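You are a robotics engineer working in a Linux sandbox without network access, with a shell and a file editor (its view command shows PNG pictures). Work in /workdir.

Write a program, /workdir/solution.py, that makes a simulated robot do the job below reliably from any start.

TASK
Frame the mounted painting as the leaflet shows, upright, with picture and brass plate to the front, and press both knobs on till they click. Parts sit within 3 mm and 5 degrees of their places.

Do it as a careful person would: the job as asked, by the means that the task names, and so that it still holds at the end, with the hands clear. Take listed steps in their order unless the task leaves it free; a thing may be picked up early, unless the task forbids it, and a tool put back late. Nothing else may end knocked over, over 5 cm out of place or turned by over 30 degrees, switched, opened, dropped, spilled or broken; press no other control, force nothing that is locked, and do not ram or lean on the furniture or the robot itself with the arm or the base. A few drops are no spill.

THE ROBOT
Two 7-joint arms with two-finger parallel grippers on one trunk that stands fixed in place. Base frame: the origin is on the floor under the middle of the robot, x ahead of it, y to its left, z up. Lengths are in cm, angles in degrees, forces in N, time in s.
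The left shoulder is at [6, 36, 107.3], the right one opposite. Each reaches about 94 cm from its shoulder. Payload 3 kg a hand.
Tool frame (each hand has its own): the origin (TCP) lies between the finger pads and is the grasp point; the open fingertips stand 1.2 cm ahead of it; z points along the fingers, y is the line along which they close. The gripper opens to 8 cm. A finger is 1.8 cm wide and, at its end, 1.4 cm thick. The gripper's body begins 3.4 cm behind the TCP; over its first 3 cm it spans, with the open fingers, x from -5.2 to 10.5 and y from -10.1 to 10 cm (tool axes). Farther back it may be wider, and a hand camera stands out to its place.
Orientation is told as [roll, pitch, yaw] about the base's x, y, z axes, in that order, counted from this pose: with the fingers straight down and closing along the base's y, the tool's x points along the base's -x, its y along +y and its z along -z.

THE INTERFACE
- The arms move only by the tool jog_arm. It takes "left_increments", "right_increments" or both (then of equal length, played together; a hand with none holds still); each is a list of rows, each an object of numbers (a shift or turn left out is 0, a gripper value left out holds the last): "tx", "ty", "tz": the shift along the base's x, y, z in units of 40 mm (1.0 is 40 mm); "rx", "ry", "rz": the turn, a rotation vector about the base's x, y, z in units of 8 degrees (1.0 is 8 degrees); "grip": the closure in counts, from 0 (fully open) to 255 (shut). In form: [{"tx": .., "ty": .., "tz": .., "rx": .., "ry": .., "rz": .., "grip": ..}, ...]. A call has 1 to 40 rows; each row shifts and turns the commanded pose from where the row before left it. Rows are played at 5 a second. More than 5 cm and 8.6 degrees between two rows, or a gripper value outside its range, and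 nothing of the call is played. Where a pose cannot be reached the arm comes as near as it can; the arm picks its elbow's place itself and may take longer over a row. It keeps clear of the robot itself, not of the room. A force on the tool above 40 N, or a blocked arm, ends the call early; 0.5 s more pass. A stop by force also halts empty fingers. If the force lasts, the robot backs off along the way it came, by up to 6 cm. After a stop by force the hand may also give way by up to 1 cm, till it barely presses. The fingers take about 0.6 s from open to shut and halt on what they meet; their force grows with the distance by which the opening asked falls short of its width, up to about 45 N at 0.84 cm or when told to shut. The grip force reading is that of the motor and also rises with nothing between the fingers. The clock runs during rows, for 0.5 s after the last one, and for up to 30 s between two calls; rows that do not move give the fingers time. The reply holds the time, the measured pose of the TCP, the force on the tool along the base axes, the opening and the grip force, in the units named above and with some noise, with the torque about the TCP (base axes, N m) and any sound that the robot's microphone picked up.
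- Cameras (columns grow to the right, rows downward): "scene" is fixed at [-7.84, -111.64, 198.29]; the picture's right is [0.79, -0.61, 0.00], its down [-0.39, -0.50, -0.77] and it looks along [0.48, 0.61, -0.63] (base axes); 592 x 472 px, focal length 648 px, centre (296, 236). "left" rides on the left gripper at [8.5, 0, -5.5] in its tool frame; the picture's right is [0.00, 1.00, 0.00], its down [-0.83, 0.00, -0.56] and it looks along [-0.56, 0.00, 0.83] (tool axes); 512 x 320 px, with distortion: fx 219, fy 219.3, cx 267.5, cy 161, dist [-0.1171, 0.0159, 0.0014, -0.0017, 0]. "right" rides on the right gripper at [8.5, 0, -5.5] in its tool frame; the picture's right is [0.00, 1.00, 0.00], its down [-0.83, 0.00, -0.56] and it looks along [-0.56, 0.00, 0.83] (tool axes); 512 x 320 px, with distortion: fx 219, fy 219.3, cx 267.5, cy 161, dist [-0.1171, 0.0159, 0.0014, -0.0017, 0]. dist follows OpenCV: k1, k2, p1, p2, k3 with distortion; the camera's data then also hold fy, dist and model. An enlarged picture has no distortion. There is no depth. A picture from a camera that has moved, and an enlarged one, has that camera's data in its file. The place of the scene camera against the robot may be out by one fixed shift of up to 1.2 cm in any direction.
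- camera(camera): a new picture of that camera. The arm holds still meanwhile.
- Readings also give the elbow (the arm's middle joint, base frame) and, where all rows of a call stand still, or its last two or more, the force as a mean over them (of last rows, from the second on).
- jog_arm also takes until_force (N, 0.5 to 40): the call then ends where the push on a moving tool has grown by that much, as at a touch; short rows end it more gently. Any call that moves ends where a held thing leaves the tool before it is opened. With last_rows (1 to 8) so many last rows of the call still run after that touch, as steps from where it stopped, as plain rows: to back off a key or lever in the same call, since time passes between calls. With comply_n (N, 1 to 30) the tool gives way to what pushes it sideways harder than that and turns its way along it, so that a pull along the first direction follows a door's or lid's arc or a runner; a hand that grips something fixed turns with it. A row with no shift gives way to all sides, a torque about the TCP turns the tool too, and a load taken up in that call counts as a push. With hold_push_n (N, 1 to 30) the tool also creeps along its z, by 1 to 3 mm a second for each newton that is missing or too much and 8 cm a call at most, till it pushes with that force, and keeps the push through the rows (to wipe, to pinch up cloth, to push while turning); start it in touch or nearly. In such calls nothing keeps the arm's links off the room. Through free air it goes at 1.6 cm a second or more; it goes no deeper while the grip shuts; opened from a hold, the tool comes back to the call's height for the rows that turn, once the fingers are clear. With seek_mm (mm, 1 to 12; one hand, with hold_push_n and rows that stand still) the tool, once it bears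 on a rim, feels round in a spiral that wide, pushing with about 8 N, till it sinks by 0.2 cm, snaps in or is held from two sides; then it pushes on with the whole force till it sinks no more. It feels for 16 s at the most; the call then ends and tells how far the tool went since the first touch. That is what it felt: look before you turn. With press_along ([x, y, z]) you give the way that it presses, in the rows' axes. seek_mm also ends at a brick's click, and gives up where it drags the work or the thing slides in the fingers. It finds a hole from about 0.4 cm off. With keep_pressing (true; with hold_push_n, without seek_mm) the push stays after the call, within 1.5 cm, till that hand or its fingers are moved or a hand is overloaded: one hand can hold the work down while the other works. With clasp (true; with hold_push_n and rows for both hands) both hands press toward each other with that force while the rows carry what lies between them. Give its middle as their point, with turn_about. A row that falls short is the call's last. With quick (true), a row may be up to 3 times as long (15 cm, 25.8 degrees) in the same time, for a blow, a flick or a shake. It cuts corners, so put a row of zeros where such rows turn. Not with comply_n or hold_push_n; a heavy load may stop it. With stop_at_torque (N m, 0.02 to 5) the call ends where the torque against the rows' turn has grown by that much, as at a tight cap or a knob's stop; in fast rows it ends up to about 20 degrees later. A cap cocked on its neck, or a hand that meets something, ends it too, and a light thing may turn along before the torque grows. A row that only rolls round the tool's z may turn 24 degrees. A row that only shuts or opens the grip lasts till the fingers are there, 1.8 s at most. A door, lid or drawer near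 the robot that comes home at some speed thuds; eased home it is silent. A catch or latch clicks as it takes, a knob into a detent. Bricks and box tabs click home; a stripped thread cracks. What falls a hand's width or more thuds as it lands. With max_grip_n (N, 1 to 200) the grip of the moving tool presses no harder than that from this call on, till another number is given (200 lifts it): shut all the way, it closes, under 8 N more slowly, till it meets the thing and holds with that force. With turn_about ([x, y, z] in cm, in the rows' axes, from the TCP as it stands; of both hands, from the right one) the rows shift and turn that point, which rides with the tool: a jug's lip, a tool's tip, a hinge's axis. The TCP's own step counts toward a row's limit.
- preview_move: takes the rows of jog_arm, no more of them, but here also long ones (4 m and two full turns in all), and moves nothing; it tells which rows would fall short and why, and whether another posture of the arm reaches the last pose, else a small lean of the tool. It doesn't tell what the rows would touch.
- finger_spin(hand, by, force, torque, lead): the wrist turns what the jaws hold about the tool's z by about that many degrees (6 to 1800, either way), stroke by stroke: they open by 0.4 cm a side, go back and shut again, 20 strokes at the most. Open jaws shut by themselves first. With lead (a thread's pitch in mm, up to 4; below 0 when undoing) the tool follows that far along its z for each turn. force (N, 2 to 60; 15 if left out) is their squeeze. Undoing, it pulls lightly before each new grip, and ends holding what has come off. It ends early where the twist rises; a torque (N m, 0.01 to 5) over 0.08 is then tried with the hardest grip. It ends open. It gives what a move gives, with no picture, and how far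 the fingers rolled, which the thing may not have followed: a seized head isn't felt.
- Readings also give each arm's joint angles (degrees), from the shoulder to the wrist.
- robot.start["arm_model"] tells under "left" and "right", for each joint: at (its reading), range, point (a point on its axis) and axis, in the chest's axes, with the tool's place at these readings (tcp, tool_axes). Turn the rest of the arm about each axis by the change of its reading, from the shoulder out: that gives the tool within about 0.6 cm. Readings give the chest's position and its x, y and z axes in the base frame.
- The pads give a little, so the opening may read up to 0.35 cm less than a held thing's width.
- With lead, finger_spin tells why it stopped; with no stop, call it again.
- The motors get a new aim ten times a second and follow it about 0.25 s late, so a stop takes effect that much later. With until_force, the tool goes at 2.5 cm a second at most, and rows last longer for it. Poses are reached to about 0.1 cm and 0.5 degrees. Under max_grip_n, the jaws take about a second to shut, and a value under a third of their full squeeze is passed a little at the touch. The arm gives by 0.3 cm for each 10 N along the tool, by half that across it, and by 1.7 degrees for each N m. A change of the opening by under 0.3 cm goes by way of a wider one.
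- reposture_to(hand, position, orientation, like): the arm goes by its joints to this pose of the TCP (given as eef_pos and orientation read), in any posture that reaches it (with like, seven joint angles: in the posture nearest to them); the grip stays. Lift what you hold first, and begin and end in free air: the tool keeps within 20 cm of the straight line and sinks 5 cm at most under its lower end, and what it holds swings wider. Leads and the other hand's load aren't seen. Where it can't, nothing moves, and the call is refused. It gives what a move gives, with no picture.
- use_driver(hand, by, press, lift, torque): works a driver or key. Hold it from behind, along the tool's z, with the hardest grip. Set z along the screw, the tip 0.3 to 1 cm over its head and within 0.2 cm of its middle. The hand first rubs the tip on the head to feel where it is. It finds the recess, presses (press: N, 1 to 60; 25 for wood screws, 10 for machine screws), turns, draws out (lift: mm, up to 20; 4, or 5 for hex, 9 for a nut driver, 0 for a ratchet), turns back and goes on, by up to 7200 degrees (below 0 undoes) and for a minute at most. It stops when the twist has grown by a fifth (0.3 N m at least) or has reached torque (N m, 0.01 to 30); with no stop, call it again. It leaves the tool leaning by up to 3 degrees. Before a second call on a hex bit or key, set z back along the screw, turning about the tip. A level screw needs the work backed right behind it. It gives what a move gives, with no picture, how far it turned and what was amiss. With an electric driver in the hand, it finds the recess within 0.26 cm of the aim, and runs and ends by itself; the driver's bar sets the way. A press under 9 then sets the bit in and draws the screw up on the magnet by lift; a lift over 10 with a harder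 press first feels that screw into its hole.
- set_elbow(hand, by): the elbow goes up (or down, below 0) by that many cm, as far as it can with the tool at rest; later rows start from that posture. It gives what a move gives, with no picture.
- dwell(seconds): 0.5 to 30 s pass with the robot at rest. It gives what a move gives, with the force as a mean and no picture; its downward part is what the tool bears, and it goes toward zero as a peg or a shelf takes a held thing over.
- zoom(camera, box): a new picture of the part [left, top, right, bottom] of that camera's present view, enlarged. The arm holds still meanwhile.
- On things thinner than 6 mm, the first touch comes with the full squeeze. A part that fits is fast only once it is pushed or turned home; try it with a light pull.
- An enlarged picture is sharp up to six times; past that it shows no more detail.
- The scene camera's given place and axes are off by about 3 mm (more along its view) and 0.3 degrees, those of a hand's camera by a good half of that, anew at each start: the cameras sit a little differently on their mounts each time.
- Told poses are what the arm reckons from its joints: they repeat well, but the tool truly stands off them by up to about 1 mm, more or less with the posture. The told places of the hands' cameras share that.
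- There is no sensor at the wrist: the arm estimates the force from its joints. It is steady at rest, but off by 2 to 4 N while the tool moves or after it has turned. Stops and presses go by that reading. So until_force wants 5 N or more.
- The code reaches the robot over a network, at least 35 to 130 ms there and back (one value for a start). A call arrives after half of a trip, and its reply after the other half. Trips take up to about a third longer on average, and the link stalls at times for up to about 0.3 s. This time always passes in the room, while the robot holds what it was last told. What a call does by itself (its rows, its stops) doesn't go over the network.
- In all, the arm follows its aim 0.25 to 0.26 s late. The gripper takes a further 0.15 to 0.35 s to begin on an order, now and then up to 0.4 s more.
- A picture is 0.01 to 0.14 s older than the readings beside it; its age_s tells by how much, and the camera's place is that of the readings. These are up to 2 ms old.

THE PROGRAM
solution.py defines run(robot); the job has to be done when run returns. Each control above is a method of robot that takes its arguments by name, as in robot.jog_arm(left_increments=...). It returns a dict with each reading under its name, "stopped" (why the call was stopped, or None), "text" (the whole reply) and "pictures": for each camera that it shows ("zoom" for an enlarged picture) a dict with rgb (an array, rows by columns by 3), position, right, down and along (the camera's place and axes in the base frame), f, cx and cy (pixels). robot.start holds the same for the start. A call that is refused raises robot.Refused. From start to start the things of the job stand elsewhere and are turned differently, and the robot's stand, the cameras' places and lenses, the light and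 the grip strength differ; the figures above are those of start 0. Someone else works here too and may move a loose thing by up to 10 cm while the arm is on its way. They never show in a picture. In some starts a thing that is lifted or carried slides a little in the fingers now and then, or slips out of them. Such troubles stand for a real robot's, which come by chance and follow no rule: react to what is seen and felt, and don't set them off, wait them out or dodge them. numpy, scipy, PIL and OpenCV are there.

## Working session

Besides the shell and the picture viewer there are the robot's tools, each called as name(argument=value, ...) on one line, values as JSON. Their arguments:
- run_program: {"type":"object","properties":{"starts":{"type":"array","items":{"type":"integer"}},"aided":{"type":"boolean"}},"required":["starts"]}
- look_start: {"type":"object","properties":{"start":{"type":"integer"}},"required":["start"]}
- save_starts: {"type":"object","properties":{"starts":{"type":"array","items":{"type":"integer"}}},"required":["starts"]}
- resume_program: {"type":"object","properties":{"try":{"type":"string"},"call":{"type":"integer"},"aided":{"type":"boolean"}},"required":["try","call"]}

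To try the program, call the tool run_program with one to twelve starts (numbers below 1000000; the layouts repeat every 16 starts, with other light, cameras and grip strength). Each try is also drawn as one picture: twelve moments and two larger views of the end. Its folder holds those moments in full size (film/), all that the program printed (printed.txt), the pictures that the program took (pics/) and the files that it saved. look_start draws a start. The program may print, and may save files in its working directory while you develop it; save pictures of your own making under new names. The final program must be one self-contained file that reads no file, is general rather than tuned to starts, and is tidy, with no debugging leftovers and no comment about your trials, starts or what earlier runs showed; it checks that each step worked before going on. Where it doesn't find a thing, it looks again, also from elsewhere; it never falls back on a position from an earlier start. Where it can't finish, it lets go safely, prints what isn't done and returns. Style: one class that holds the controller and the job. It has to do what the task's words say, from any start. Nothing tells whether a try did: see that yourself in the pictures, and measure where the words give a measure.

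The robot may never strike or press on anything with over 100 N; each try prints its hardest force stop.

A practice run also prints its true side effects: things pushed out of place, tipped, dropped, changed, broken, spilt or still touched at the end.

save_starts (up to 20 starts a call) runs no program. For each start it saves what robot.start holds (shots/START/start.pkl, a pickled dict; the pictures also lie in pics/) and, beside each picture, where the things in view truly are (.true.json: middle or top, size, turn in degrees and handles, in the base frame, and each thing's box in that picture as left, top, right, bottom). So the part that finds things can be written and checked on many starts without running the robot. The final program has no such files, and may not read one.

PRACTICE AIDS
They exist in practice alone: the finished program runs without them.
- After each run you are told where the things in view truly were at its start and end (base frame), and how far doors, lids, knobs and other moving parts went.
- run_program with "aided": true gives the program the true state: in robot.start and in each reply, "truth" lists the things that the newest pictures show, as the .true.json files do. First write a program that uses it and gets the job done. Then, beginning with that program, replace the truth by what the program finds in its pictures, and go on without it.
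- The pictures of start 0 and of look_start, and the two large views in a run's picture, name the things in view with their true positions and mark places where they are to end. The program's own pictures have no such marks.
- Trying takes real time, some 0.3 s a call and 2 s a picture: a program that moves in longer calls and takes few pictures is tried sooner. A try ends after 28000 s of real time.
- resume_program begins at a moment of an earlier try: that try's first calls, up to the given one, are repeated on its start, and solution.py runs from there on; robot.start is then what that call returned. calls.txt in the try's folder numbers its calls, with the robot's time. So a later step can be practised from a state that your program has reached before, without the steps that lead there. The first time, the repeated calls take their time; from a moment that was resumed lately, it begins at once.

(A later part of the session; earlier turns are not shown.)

```bash
cd /workdir/dev; cat geo.py
```

```text
"""Frames a painting with two arms: plinth, posts, four sheets, rail and knobs."""
import copy
import itertools
import re
from types import SimpleNamespace

import cv2
import numpy as np
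from scipy.spatial.transform import Rotation

# Lengths are in cm and angles in degrees. A pose is a 4 x 4 matrix; a box is a
# pair (pose of its middle, half sizes).
HANDS = ("left", "right")
OTHER = {"left": "right", "right": "left"}
SIDE = {"left": 1, "right": -1}
X, Y, Z = np.eye(3)


def shift(x=0.0, y=0.0, z=0.0):
    pose = np.eye(4)
    pose[:3, 3] = x if np.ndim(x) else (x, y, z)
    return pose


def turn(axis, degrees):
    pose = np.eye(4)
    pose[:3, :3] = Rotation.from_rotvec(np.asarray(axis) * degrees, degrees=True).as_matrix()
    return pose


def placed(x, y, z, yaw=0.0):
    return shift(x, y, z) @ turn(Z, yaw)


def inverse(pose):
    back = np.eye(4)
    back[:3, :3] = pose[:3, :3].T
    back[:3, 3] = -pose[:3, :3].T @ pose[:3, 3]
    return back


def squared(pose):
    """The pose with the rounding errors taken out of its axes."""
    exact = shift(pose[:3, 3])
    left, _, right = np.linalg.svd(pose[:3, :3])
    exact[:3, :3] = left @ right
    return exact


def apply(pose, points):
    return np.asarray(points, float) @ pose[:3, :3].T + pose[:3, 3]


def unit(v):
    return v / np.maximum(np.linalg.norm(v, axis=-1, keepdims=True), 1e-9)


def difference(a, b):
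    """Shift and turn (rotation vector, base axes) that lead from pose a to pose b."""
    spin = Rotation.from_matrix(b[:3, :3] @ a[:3, :3].T).as_rotvec(degrees=True)
    return b[:3, 3] - a[:3, 3], spin


def distance(a, b):
    return tuple(float(np.linalg.norm(d)) for d in difference(a, b))


def between(a, b, share):
    step, spin = difference(a, b)
    pose = turn(spin, share) @ a
    pose[:3, 3] = a[:3, 3] + step * share
    return pose


def yaw_of(pose):
    return float(np.degrees(np.arctan2(pose[1, 0], pose[0, 0])))


def about(point, spin):
    return shift(point) @ spin @ shift(-np.asarray(point, float))


def slid(pose, motion):
    """The pose after as much of a motion as lies in the plane of the table."""
    return shift(*(motion @ pose)[:2, 3], pose[2, 3]) @ turn(Z, yaw_of(motion)) @ shift(-pose[:3, 3]) @ pose


def levelled(pose):
    """The pose turned so that its steepest axis is plumb."""
    axis = pose[:3, np.abs(pose[2, :3]).argmax()]
    spin = Rotation.align_vectors([Z], [axis * np.sign(axis[2])])[0].as_rotvec(degrees=True)
    return about(pose[:3, 3], turn(spin, 1)) @ pose


def box(low, high):
    low, high = np.array(low, float), np.array(high, float)
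    return shift((low + high) / 2), np.abs(high - low) / 2


def moved(pose, boxes):
    return [(pose @ middle, half) for middle, half in boxes]


def stacked(boxes):
    return np.array([b[0] for b in boxes]), np.array([b[1] for b in boxes])


def gaps(poses_a, halves_a, poses_b, halves_b):
    """For pairs of boxes, a lower bound of their distance (below 0: they overlap)."""
    ra, rb = poses_a[:, :3, :3], poses_b[:, :3, :3]
    r = np.einsum("nki,nkj->nij", ra, rb)
    t = np.einsum("nki,nk->ni", ra, poses_b[:, :3, 3] - poses_a[:, :3, 3])
    size = np.abs(r)
    out_a = np.abs(t) - halves_a - np.einsum("nij,nj->ni", size, halves_b)
    out_b = np.abs(np.einsum("nij,ni->nj", r, t)) - halves_b - np.einsum("nij,ni->nj", size, halves_a)
    gap = np.maximum(out_a.max(1), out_b.max(1))
    for out in (out_a, out_b):
        gap = np.where(gap > 0, np.maximum(gap, np.linalg.norm(np.maximum(out, 0), axis=1)), gap)
    for i, j in itertools.product(range(3), repeat=2):
        i1, i2, j1, j2 = (i + 1) % 3, (i + 2) % 3, (j + 1) % 3, (j + 2) % 3
        length = np.sqrt(np.maximum(1 - r[:, i, j] ** 2, 1e-9))
        apart = (np.abs(t[:, i2] * r[:, i1, j] - t[:, i1] * r[:, i2, j])
                 - halves_a[:, i1] * size[:, i2, j] - halves_a[:, i2] * size[:, i1, j]
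                 - halves_b[:, j1] * size[:, i, j2] - halves_b[:, j2] * size[:, i, j1])
        gap = np.where(length > 0.05, np.maximum(gap, apart / length), gap)
    return gap


def clearance(poses, halves, obstacles, far=8.0):
    """Least gap to the obstacles for each of N sets of boxes (poses: N x B x 4 x 4)."""
    least = np.full(len(poses), far)
    if obstacles:
        others, other_halves = stacked(obstacles)
        local = np.einsum("oki,nbok->nboi", others[:, :3, :3], poses[:, :, None, :3, 3] - others[:, :3, 3])
        outside = np.linalg.norm(np.maximum(np.abs(local) - other_halves, 0), axis=-1)
        n, b, o = np.nonzero(outside - np.linalg.norm(halves, axis=1)[:, None] < far)
        if len(n):
            np.minimum.at(least, n, gaps(poses[n, b], halves[b], others[o], other_halves[o]))
    return least


def box_clearance(frames, boxes, obstacles):
    """Least gap to the obstacles of a rigid set of boxes at each of the frames."""
    middles, halves = stacked(boxes)
    return clearance(np.array(frames)[:, None] @ middles, halves, obstacles)


# ---------------------------------------------------------------- the robot

DOWN = turn(Y, 180)
PALM = [box((-2.8, -10.5, -6.0), (2.8, 10.5, -3.2)), box((-3.5, -10.6, -10.5), (3.5, 10.6, -6.0)),
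        box((7.0, -2.0, -8.8), (11.3, 2.0, -4.2)), box((3, -1, -10.5), (8, 1, -6)),
        box((-5.6, -2.6, -9.0), (-2, 2.6, -4.1)), box((-5, -5, -16), (5, 5, -10.5))]
TRUNK = [box((-40, -60, 0), (24, 60, 76)), box((-30, -18, 70), (10, 18, 122))]
SHOULDER = {hand: box((-8, 24 * SIDE[hand], 70), (17, 48 * SIDE[hand], 116)) for hand in HANDS}
ARM_LENGTH, WRIST_OFFSET, FLANGE = 71.7, 8.8, 20.7
EASY_POSTURE = np.array([15.0, 10, 5, 110, 0, 70, -45])


def finger_boxes(opening):
    half = opening / 2
    return [box((-0.95, side * a, low), (0.95, side * b, high)) for side in (1, -1)
            for a, b, low, high in ((half, half + 1.45, -0.9, 1.2), (half + 0.3, half + 2.7, -3.4, -0.9))]


def tool_pose(position, orientation):
    pose = shift(np.array(position))
    pose[:3, :3] = Rotation.from_euler("xyz", orientation, degrees=True).as_matrix() @ DOWN[:3, :3]
    return pose


def camera_mount(reading, hand):
    """The pose of a hand's camera in the tool's axes, as the robot tells it."""
    picture = reading["pictures"][hand]
    pose = shift(np.array(picture["position"]))
    pose[:3, :3] = np.c_[picture["right"], picture["down"], picture["along"]]
    return squared(inverse(tool_pose(reading[f"{hand}_eef_pos"], reading[f"{hand}_orientation"])) @ pose)


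def arm_chain(reading, hand):
    """The arm's joint axes and link boxes in the base frame, at the model's joint angles."""
    model = reading["arm_model"][hand]
    chest = shift(np.array(reading["chest position"]))
    chest[:3, :3] = np.array(reading["chest axes"]).T
    points, axes = apply(chest, model["point"]), unit(np.array(model["axis"]) @ chest[:3, :3].T)
    tool = shift(np.array(model["tcp"]))
    tool[:3, :3] = Rotation.from_matrix(np.array(model["tool_axes"]).T).as_matrix()
    tool = chest @ tool

    def frame(origin, z, y):
        pose = shift(origin)
        y = unit(y - z * (y @ z))
        pose[:3, :3] = np.c_[np.cross(y, z), y, z]
        return pose

    reach = tool[:3, 2]
    upper = frame(points[1], unit(points[3] - points[1]), axes[3])
    fore = frame(points[4], axes[4] * np.sign(axes[4] @ (points[3] - points[4])), -SIDE[hand] * axes[5])
    wrist = frame(points[4], reach, np.cross(reach, tool[:3, 3] - points[4]))
    links = [(2, upper, box((-7, -10, 20), (7, 10, 39))),
             (4, fore, box((-6, -6, 16), (6, 6, 42))),
             (4, fore, box((-5.5, -6.5, -5.5), (5.5, 13.5, 18))),
             (5, wrist, box((-5.5, -5.5, -8), (13.8, 5.5, 6))),
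             (6, tool, box((-3.3, 0, -16), (3.3, 9.3 * SIDE[hand], -10.7)))]
    return SimpleNamespace(at=np.array(model["at"]), limits=np.array(model["range"]), points=points, axes=axes,
                           tool=tool, links=[(j, pose @ b[0], b[1]) for j, pose, b in links])


def forward(chain, angles):
    """For N postures: how each of the seven links has moved (N x 7 x 4 x 4)."""
    change = np.radians(np.atleast_2d(angles) - chain.at)
    skew = np.cross(np.eye(3)[None], chain.axes[:, None])
    spins = np.eye(3) + np.sin(change)[..., None, None] * skew + (1 - np.cos(change))[..., None, None] * (skew @ skew)
    frames = np.zeros(change.shape + (4, 4))
    frames[..., :3, :3], frames[..., 3, 3] = spins, 1
    frames[..., :3, 3] = chain.points - (spins @ chain.points[..., None])[..., 0]
    for j in range(1, 7):
        frames[:, j] = frames[:, j - 1] @ frames[:, j]
    return frames


def arm_boxes(chain, angles, carried):
    """For N postures: the poses and half sizes of the arm's boxes and of those that the tool carries."""
    frames = forward(chain, angles)
    links = chain.links + [(6, chain.tool @ middle, half) for middle, half in carried]
    return (frames[:, [link[0] for link in links]] @ np.array([link[1] for link in links]),
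            np.array([link[2] for link in links]))


def solve_postures(chain, poses, seeds, rounds=45, relax=0.25):
    """Joint angles that put the tool at each pose, and whether each was reached."""
    angles = np.array(seeds, float)
    low, high = chain.limits[:, 0] + 9, chain.limits[:, 1] - 9
    low[3] = 38
    middle, span = (low + high) / 2, (high - low) / 2
    for left in range(rounds, -1, -1):
        frames = forward(chain, angles)
        tool = frames[:, 6] @ chain.tool
        spin = Rotation.from_matrix(poses[:, :3, :3] @ tool[:, :3, :3].transpose(0, 2, 1)).as_rotvec()
        error = np.c_[(poses[:, :3, 3] - tool[:, :3, 3]) / 40, spin]
        size = np.linalg.norm(error, axis=1, keepdims=True)
        if left == 0:
            return angles, size[:, 0] < 0.003
        axes = (frames[..., :3, :3] @ chain.axes[..., None])[..., 0]
        points = (frames[..., :3, :3] @ chain.points[..., None])[..., 0] + frames[..., :3, 3]
        jacobian = np.concatenate([np.cross(axes, tool[:, None, :3, 3] - points) / 40, axes], axis=2)
        normal = jacobian.transpose(0, 2, 1) @ jacobian + (1e-4 + 0.02 * size[..., None]) * np.eye(6)
        pull = -((angles - middle) / span) ** 7 - np.radians(angles - EASY_POSTURE) * [0.2, 0, 0.4, 0, 0, 0, 0]
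        pull *= relax if left > 6 else 0
        rest = error * np.minimum(1, 0.4 / np.maximum(size, 1e-9)) - (pull[:, None] @ jacobian)[:, 0]
        step = pull + (jacobian @ np.linalg.solve(normal, rest[..., None]))[..., 0]
        angles = np.clip(angles + np.degrees(step), low, high)


def posture_cost(chain, angles):
    """How near to the joints' ends, how stretched and how twisted the postures are."""
    room = np.minimum(angles - chain.limits[:, 0], chain.limits[:, 1] - angles)
    room[..., 3] = np.minimum(room[..., 3], angles[..., 3] - 30)
    twist = ((angles - EASY_POSTURE) / [120, 400, 90, 400, 130, 400, 400]) ** 2
    return (np.maximum(1 - room / 40, 0) ** 2).sum(-1) * 3 + twist.sum(-1)


# ---------------------------------------------------------------- the parts

def box_edges(middle, half, sharp=True):
    """Rows of: both ends of an edge, the normals of its two faces, and 1 if it shows as a crease."""
    rows = []
    for axis, a, b in itertools.product(range(3), (-1, 1), (-1, 1)):
        along, first, second = np.roll(middle[:3, :3].T, -axis, 0)
        sizes = np.roll(half, -axis)
        centre = middle[:3, 3] + a * sizes[1] * first + b * sizes[2] * second
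        rows.append(np.r_[centre - sizes[0] * along, centre + sizes[0] * along, a * first, b * second, sharp])
    return rows


def rim_edges(corners, normal):
    return [np.r_[a, b, normal, normal, 1] for a, b in zip(corners, np.roll(corners, -1, 0))]


def circle(radius, y, z, count=20):
    angle = np.linspace(0, 2 * np.pi, count, endpoint=False)
    return np.c_[radius * np.cos(angle), y + radius * np.sin(angle), np.full(count, z)]


def turned_edges(profile, creases=()):
    """Edges of a body turned about z from (radius, z) pairs; but for the creases they show only on its outline."""
    rings = np.array([circle(radius, 0, z) for radius, z in profile])
    ahead = np.roll(rings, -1, 1)
    normals = unit(np.cross(ahead[:-1] + ahead[1:] - rings[:-1] - rings[1:], rings[1:] - rings[:-1]))
    rows = []
    for i, k in itertools.product(range(len(profile) - 1), range(rings.shape[1])):
        rows.append(np.r_[rings[i, k], rings[i + 1, k], normals[i, k], normals[i, k - 1], 0])
        if i:
            rows.append(np.r_[rings[i, k], ahead[i, k], normals[i, k], normals[i - 1, k], i in creases])
    return rows


def rectangle(half_x, half_y, y, z):
    return np.array([(-half_x, y - half_y, z), (half_x, y - half_y, z), (half_x, y + half_y, z), (-half_x, y + half_y, z)])


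# A part's axes are those it has in the finished frame: x to the back, z up. A post's
# grooves face its +y. The plinth's origin is on its top, every other part's at its foot.
SOCKET_Y, PLINTH_HEIGHT = 6.9, 2.4
POST_HEIGHT, TENON, DOWEL = 18.0, 1.8, 2.2
SHEET_WIDTH, SHEET_HEIGHT, SLOT_FLOOR = 12.7, 17.8, 0.6
RAIL_HEIGHT, KNOB_HEIGHT = 1.4, 2.2
GROOVE_X = {"board": 0.99, "painting": 0.33, "mount": -0.33, "pane": -0.99}
BARS = ("rail", "post")


def make_shapes():
    def shape(boxes, edges):
        return SimpleNamespace(boxes=boxes, edges=np.array(edges))

    plinth = box((-4, -10.5, -PLINTH_HEIGHT), (4, 10.5, 0))
    sockets = [e for y in (SOCKET_Y, -SOCKET_Y) for e in rim_edges(rectangle(1.14, 0.74, y, 0), Z)]
    post = box((-1.6, -1.1, 0), (1.6, 1.1, POST_HEIGHT))
    tenon = box((-1.1, -0.7, -TENON), (1.1, 0.7, 0))
    tip = POST_HEIGHT + DOWEL
    dowel = turned_edges([(0.4, POST_HEIGHT), (0.4, tip - 0.25), (0.28, tip), (0.01, tip)])
    unbroken = [e for e in box_edges(*post) if not (e[1] > 0 and e[4] > 0 and e[2] == e[5])]
    rail = box((-1.8, -8.8, 0), (1.8, 8.8, RAIL_HEIGHT))
    holes = [e for y in (SOCKET_Y, -SOCKET_Y) for e in rim_edges(circle(0.5, y, RAIL_HEIGHT, 12), Z)]
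    knob = [(0.01, 0), (0.94, 0), (0.94, 0.95), (1.05, 1.35), (1.05, 1.78), (0.81, 2.04), (0.42, 2.22), (0.01, 2.28)]
    block = box((-3, -4, 0), (3, 4, 2.6))
    page = box((-0.1, -21, 0), (0.1, 21, 30.5))
    leaflet = moved(turn(Y, 30), [page, box((0.3, -21, 0), (24, 21, 30))])
    pad = np.array([[(0.87, 4.9, 0.78), (0.87, 4.9, -0.4)], [(0.57, 4.82, -0.55), (-0.57, 4.82, -0.55)],
                    [(0.87, 4.75, 0.93), (0.87, 4.1, 0.93)], [(-0.87, 4.65, -0.55), (-0.87, 4.15, -0.55)]])
    shapes = {
        "open pads": shape([box((-0.1, -4, -0.1), (0.1, 4, 0.1))],
                           [np.r_[a, b, X, X, 1] for side in (1, -1) for a, b in pad * [1, side, 1]]),
        "plinth": shape([plinth], box_edges(*plinth) + sockets),
        "post": shape([post, tenon, box((-0.3, -0.3, POST_HEIGHT), (0.3, 0.3, tip))],
                      unbroken + [e for e in box_edges(*tenon) if min(e[2], e[5]) < -1] + dowel),
        "rail": shape([rail], box_edges(*rail) + holes),
        "knob": shape([box((-1.0, -1.0, 0), (1.0, 1.0, KNOB_HEIGHT))], turned_edges(knob, (1, 4))),
        "block": shape([block], box_edges(*block)),
        "leaflet": shape(leaflet, box_edges(*leaflet[0], sharp=False)),
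    }
    for name in GROOVE_X:
        half = 0.12 if name == "board" else 0.1
        sheet = box((-half, -SHEET_WIDTH / 2, 0), (half, SHEET_WIDTH / 2, SHEET_HEIGHT))
        window = [e for side in (1, -1) for e in rim_edges(np.array(
            [(side * half, y, z) for y, z in ((-4.42, 2.2), (4.42, 2.2), (4.42, 15.6), (-4.42, 15.6))]), side * X)]
        shapes[name] = shape([sheet], box_edges(*sheet, sharp=False) + (window if name == "mount" else []))
    return shapes


SHAPES = make_shapes()


def resting_poses(kind):
    """The ways in which a part can rest on the table, each with the size of its footprint."""
    if kind == "leaflet":
        return [(shift(-4), np.array([8, 42.0]))]
    middle, half = SHAPES[kind].boxes[0]
    if kind == "knob":
        return [(shift(0, 0, height) @ turn(Y, tilt) @ inverse(middle), np.array([1.5, 1.5]))
                for tilt, height in ((0, 1.1), (85, 1.0), (136, 1.19), (165, 1.17))]
    turns = [np.eye(4)] + [turn(Y, 90)] * (kind == "rail")
    if kind == "post":
        turns = [turn(Y, end) @ turn(Z, face) for end in (90, -90) for face in (0, 90)]
    sizes = [2 * np.abs(spin[:3, :3]) @ half for spin in turns]
    return [(shift(0, 0, size[2] / 2) @ spin @ inverse(middle), size[:2]) for spin, size in zip(turns, sizes)]


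def new_part(kind, pose):
    return SimpleNamespace(kind=kind, pose=pose, block=None, examined=False, seat=None, home=False,
                           holder=None, in_hand=None, width=None, origin=None)


def boxes_of(parts):
    return [b for part in parts for b in moved(part.pose, SHAPES[part.kind].boxes)]


def corners_of(boxes):
    signs = np.array(list(itertools.product((-1, 1), repeat=3)))
    return np.concatenate([apply(middle, signs * half) for middle, half in boxes])


def middle_of(part):
    return (part.pose @ SHAPES[part.kind].boxes[0][0])[:3, 3]


def length_of(bar):
    """The direction in which a post or the rail is long."""
    return bar.pose[:3, 2 if bar.kind == "post" else 1]


def is_propped(part):
    return part.kind in BARS and distance(part.pose, levelled(part.pose))[1] > 3


# ---------------------------------------------------------------- seeing

CELL = 0.25


def project(view, points):
    local = (points - view.pose[:3, 3]) @ view.pose[:3, :3]
    return local[..., :2] / np.maximum(local[..., 2:], 0.1) * view.focal + view.centre


def in_picture(view, pixels, border=0):
    return ((pixels > border) & (pixels < np.array(view.rgb.shape[1::-1]) - 1 - border)).all(-1)


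def sample(image, pixels):
    flat = pixels.reshape(-1, pixels.shape[-2], 2).astype(np.float32)
    values = cv2.remap(image, flat, None, cv2.INTER_LINEAR, borderMode=cv2.BORDER_REPLICATE)
    return values.reshape(pixels.shape[:-1] + image.shape[2:])


def hidden(eye, points, boxes, grow=0.0):
    """Which of the points lie behind one of the boxes as seen from the eye."""
    if not boxes or not len(points):
        return np.zeros(len(points), bool)
    poses, halves = stacked(boxes)
    halves = (halves + grow)[:, None]
    start = np.einsum("bki,bk->bi", poses[:, :3, :3], eye - poses[:, :3, 3])[:, None]
    ray = (points - eye) @ poses[:, :3, :3]
    ray[np.abs(ray) < 1e-9] = 1e-9
    a, b = (-halves - start) / ray, (halves - start) / ray
    enter, leave = np.minimum(a, b).max(-1), np.maximum(a, b).min(-1)
    return ((enter < leave) & (enter > 0) & (enter < 1)).any(0)


def edge_points(view, group, others, spacing=7.0):
    """Points on the visible edges of a group of parts, with the edges' directions and numbers."""
    eye = view.pose[:3, 3]
    ends, seen = [], []
    for part in group:
        edges = SHAPES[part.kind].edges
        sight = unit(apply(inverse(part.pose), eye) - (edges[:, :3] + edges[:, 3:6]) / 2)
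        first, second = (sight * edges[:, 6:9]).sum(1), (sight * edges[:, 9:12]).sum(1)
        shown = (first * second <= 0) | ((edges[:, 12] > 0) & (np.minimum(first, second) > 0.12))
        edge_on = part.holder and part.kind in GROOVE_X and np.abs(sight[:, 0]).max() < 0.3
        seen.append(shown & (not edge_on))
        ends.append(apply(part.pose, edges[:, :6].reshape(-1, 2, 3)))
    ends = np.concatenate(ends)[np.concatenate(seen)]
    length = np.linalg.norm(np.diff(project(view, ends), axis=1)[:, 0], axis=1)
    counts = np.where(length > 1.5, np.clip(length / spacing, 1, 120), 0).astype(int)
    number = np.repeat(np.arange(len(ends)), counts)
    share = (np.arange(len(number)) - (np.cumsum(counts) - counts)[number] + 0.5) / counts[number]
    along = (ends[:, 1] - ends[:, 0])[number]
    points = ends[number, 0] + share[:, None] * along
    keep = in_picture(view, project(view, points), 4) & ((points - eye) @ view.pose[:3, 2] > 3)
    solid = [p for p in group + others if p.kind != "pane"]
    keep[keep] = ~(hidden(eye, points[keep], boxes_of([p for p in solid if p.kind != "knob"]), -0.04)
                   | hidden(eye, points[keep], view.robot, 0.15))
    return points[keep], unit(along[keep]), number[keep]


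def edge_normals(view, points, directions):
    pixels = project(view, points)
    tangent = unit(project(view, points + 0.01 * directions) - pixels + 1e-9)
    return pixels, tangent[..., ::-1] * [-1, 1]


def edge_offsets(view, pixels, normals, number, reach):
    """How far along its normal the likeliest picture edge lies from each pixel, and its strength."""
    steps = np.arange(-reach - 2, reach + 2.1, 0.5)
    line = pixels[:, None] + steps[:, None] * normals[:, None]
    beside = 2 * (normals[:, ::-1] * [-1, 1])[:, None]
    profile = sum(sample(view.lab, line + k * beside) for k in (-1, 0, 1)) / 3
    slope = np.linalg.norm(profile[:, 2:] - profile[:, :-2], axis=-1)
    same = (number[1:] == number[:-1])[:, None]
    pooled = slope.copy()
    pooled[1:] += 0.5 * np.where(same, slope[:-1], slope[1:])
    pooled[:-1] += 0.5 * np.where(same, slope[1:], slope[:-1])
    pooled[[0, -1]] += 0.5 * slope[[0, -1]]
    before, here, after = pooled[:, :-2] / 2, pooled[:, 1:-1] / 2, pooled[:, 2:] / 2
    steps = steps[2:-2]
    merit = np.where((here > before) & (here >= after), here / (here + 3), 0) * np.exp(-0.7 * (steps / reach) ** 2)
    rows, best = np.arange(len(merit)), merit.argmax(1)
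    before, here, after = before[rows, best], here[rows, best], after[rows, best]
    offsets = steps[best] + 0.25 * np.clip((after - before) / np.maximum(2 * here - before - after, 1e-6), -1, 1)
    return offsets, np.where(merit[rows, best] > 0, here, 0)


def edge_field(view, blur):
    """The picture's edges as a blurred field of doubled gradient angles."""
    dx, dy = (cv2.Sobel(view.lab, cv2.CV_32F, k, 1 - k) / 8 for k in (1, 0))
    xx, yy, xy = (dx * dx).sum(-1), (dy * dy).sum(-1), (dx * dy).sum(-1)
    return cv2.GaussianBlur(np.dstack([xx - yy, 2 * xy]) / (xx + yy + 2.5)[..., None], (0, 0), blur)


def move_group(group, motion):
    for part in group:
        part.pose = squared(motion @ part.pose)


def edge_weights(number):
    """Weights for the points of numbered edges, so that the long edges don't outvote the short ones."""
    return np.maximum(1, np.bincount(number)[number] / 5) ** -0.6


def likely_motions(views, group, others, motions, grain, count=1):
    """Some of the motions, well apart, that lay the group's edges best on the pictures' edges."""
    scores = np.zeros(len(motions))
    for view in views:
        points, directions, number = edge_points(view, group, others, 10.0)
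        if len(points) < 5:
            continue
        field = edge_field(view, max(1.0, grain * view.focal / np.median(np.linalg.norm(points - view.pose[:3, 3], axis=1))))
        spins = motions[:, :3, :3].transpose(0, 2, 1)
        pixels, normals = edge_normals(view, points @ spins + motions[:, None, :3, 3], directions @ spins)
        doubled = np.stack([normals[..., 0] ** 2 - normals[..., 1] ** 2, 2 * normals[..., 0] * normals[..., 1]], -1)
        scores += ((sample(field, pixels) * doubled).sum(-1) * in_picture(view, pixels)) @ edge_weights(number)
    corners = corners_of(boxes_of(group)[:1]) @ motions[:, :3, :3].transpose(0, 2, 1) + motions[:, None, :3, 3]
    best = []
    for _ in range(count):
        best.append(scores.argmax())
        scores[np.linalg.norm(corners - corners[best[-1]], axis=-1).max(1) < 0.55] = -np.inf
    return list(motions[best])


def plane_motions(frame, reach, step, swing, swing_step):
    """Shifts along a frame's x and y with turns about its z, as motions in the base frame."""
    offsets = np.arange(-reach, reach + 1e-6, step)
    shifts = np.array([shift(x, y) for x in offsets for y in offsets])
    turns = np.array([turn(Z, a) for a in np.arange(-swing, swing + 1e-6, swing_step)])
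    return frame @ (shifts[:, None] @ turns).reshape(-1, 4, 4) @ inverse(frame)


def small_motion(vector):
    return shift(vector[:3]) @ turn(vector[3:6], np.degrees(1))


def fit(views, bodies, others, view_slack=0.0, reaches=(9, 6, 4, 3, 2.5, 2.5)):
    """Lays the edges of rigid groups of parts on the pictures' edges by least squares.

    A body is (group, frame, slack): how far the group may shift along and turn about the
    frame's axes. view_slack tells how far each picture's camera may shift and turn. Returns,
    for each body, the share of its edge points that lie on an edge, and their number.
    """
    slack = [body[2] for body in bodies] + [np.full(6, s) for s in np.broadcast_to(view_slack, len(views))]
    slack = [np.r_[values[:3], np.radians(values[3:])] for values in slack]
    stiffness = 1 / np.maximum(np.concatenate(slack), 1e-6) ** 2
    total = np.zeros(len(stiffness))
    everything = [part for body in bodies for part in body[0]] + others
    for reach in reaches:
        rows, misses, weights, tallies = [], [], [], np.zeros((len(bodies), 3))
        for (v, view), (b, (group, frame, _)) in itertools.product(enumerate(views, len(bodies)), enumerate(bodies)):
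            rest = [part for part in everything if not any(part is member for member in group)]
            points, directions, number = edge_points(view, group, rest)
            if len(points) < 2:
                continue
            pixels, normals = edge_normals(view, points, directions)
            offsets, strength = edge_offsets(view, pixels, normals, number, reach)
            local = apply(inverse(view.pose), points)
            scale = view.focal / local[:, 2:]
            outward = ((pixels - view.centre) * normals).sum(1, keepdims=True)
            slope = np.c_[normals * scale, -outward / local[:, 2:]]
            in_frame = slope @ view.pose[:3, :3].T @ frame[:3, :3]
            row = np.zeros((len(points), len(total)))
            row[:, 6 * b:6 * b + 6] = np.c_[in_frame, np.cross(apply(inverse(frame), points), in_frame)]
            row[:, 6 * v:6 * v + 6] = np.c_[-slope, -np.cross(local, slope)]
            variance = (0.3 ** 2 + (0.02 * scale[:, 0]) ** 2) * np.maximum(1, np.bincount(number)[number] / 5)
            rows.append(row)
            misses.append(offsets)
            weights.append(np.clip(strength - 0.7, 0, 2.5) / 2.5 / variance)
            on_edge = (strength > 1.0) & (np.abs(offsets) < np.maximum(1.5, 0.04 * scale[:, 0]))
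            tallies[b] += edge_weights(number) @ on_edge, edge_weights(number).sum(), len(points)
        if not rows:
            break
        rows, misses, weights = np.concatenate(rows), np.concatenate(misses), np.concatenate(weights)
        step = np.zeros(len(total))
        for width in (1.0, 0.5, 0.35, 0.3):
            weight = weights / (1 + ((misses - rows @ step) / (width * reach)) ** 2) ** 2
            step = np.linalg.solve(rows.T @ (rows * weight[:, None]) + np.diag(stiffness),
                                   rows.T @ (misses * weight) - stiffness * total)
        total += step
        for b, (group, frame, _) in enumerate(bodies):
            move_group(group, frame @ small_motion(step[6 * b:6 * b + 6]) @ inverse(frame))
        for v, view in enumerate(views, len(bodies)):
            view.pose = view.pose @ small_motion(step[6 * v:6 * v + 6])
    return [(found / max(weight, 1), int(count)) for found, weight, count in tallies]


def make_view(camera, picture, pose, robot_boxes):
    return develop(SimpleNamespace(camera=camera, rgb=np.asarray(picture["rgb"]), pose=pose, robot=robot_boxes,
                                   focal=picture["f"], centre=np.array([picture["cx"], picture["cy"]]) - 0.5))


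def develop(view):
    smooth = cv2.GaussianBlur(view.rgb.astype(np.float32) / 255, (0, 0), 0.8)
    view.lab = cv2.cvtColor(smooth, cv2.COLOR_RGB2Lab) * np.float32([0.8, 1, 1])
    view.tint = np.log((smooth[..., 1:2] + 0.04) / (smooth[..., ::2] + 0.04))
    return view


def look_up(view, image, points):
    """The image's values where the points show, and which of the points are in the picture."""
    pixels = project(view, points)
    column, row = (np.clip(pixels[..., k].round(), 0, image.shape[1 - k] - 1).astype(int) for k in (0, 1))
    return image[row, column], in_picture(view, pixels) & ((points - view.pose[:3, 3]) @ view.pose[:3, 2] > 1)


def lattice(middle, half, step):
    """Evenly spread points in a box."""
    axes = [np.linspace(-h, h, 2 * int(h / step) + 1) if h >= step else [0.0] for h in half]
    return apply(middle, np.stack(np.meshgrid(*axes, indexing="ij"), -1))


def footprint(plan, covered, size, yaws, ring=1.0):
    """How well, and where, a rectangle best fits a covered patch of a plan of the table."""
    centre, found = plan[len(plan) // 2, plan.shape[1] // 2], []
    inner, outer = (tuple(2 * int(s / CELL / 2) + 1 for s in size[::-1] + grow) for grow in (-0.2, 2 * ring + 0.5))
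    share = np.prod(inner) / np.prod(outer)
    reach = np.linalg.norm(plan[0, 0] - centre)
    square = lattice(np.eye(4), (reach, reach, 0), CELL)[:, :, 0, :2].astype(np.float32)
    for yaw in yaws:
        spots = square @ turn(Z, yaw)[:2, :2].T.astype(np.float32) + np.float32(centre[:2])
        turned = sample(covered, (spots - np.float32(plan[0, 0, :2]))[..., ::-1] / CELL)
        inside = cv2.blur(turned, inner)
        score = 3 * inside - 2 - (cv2.blur(turned, outer) - share * inside) / (1 - share)
        best = np.unravel_index(score.argmax(), score.shape)
        found.append((float(score[best]), placed(*spots[best], 0, yaw)))
    return max(found, key=lambda entry: entry[0])
```

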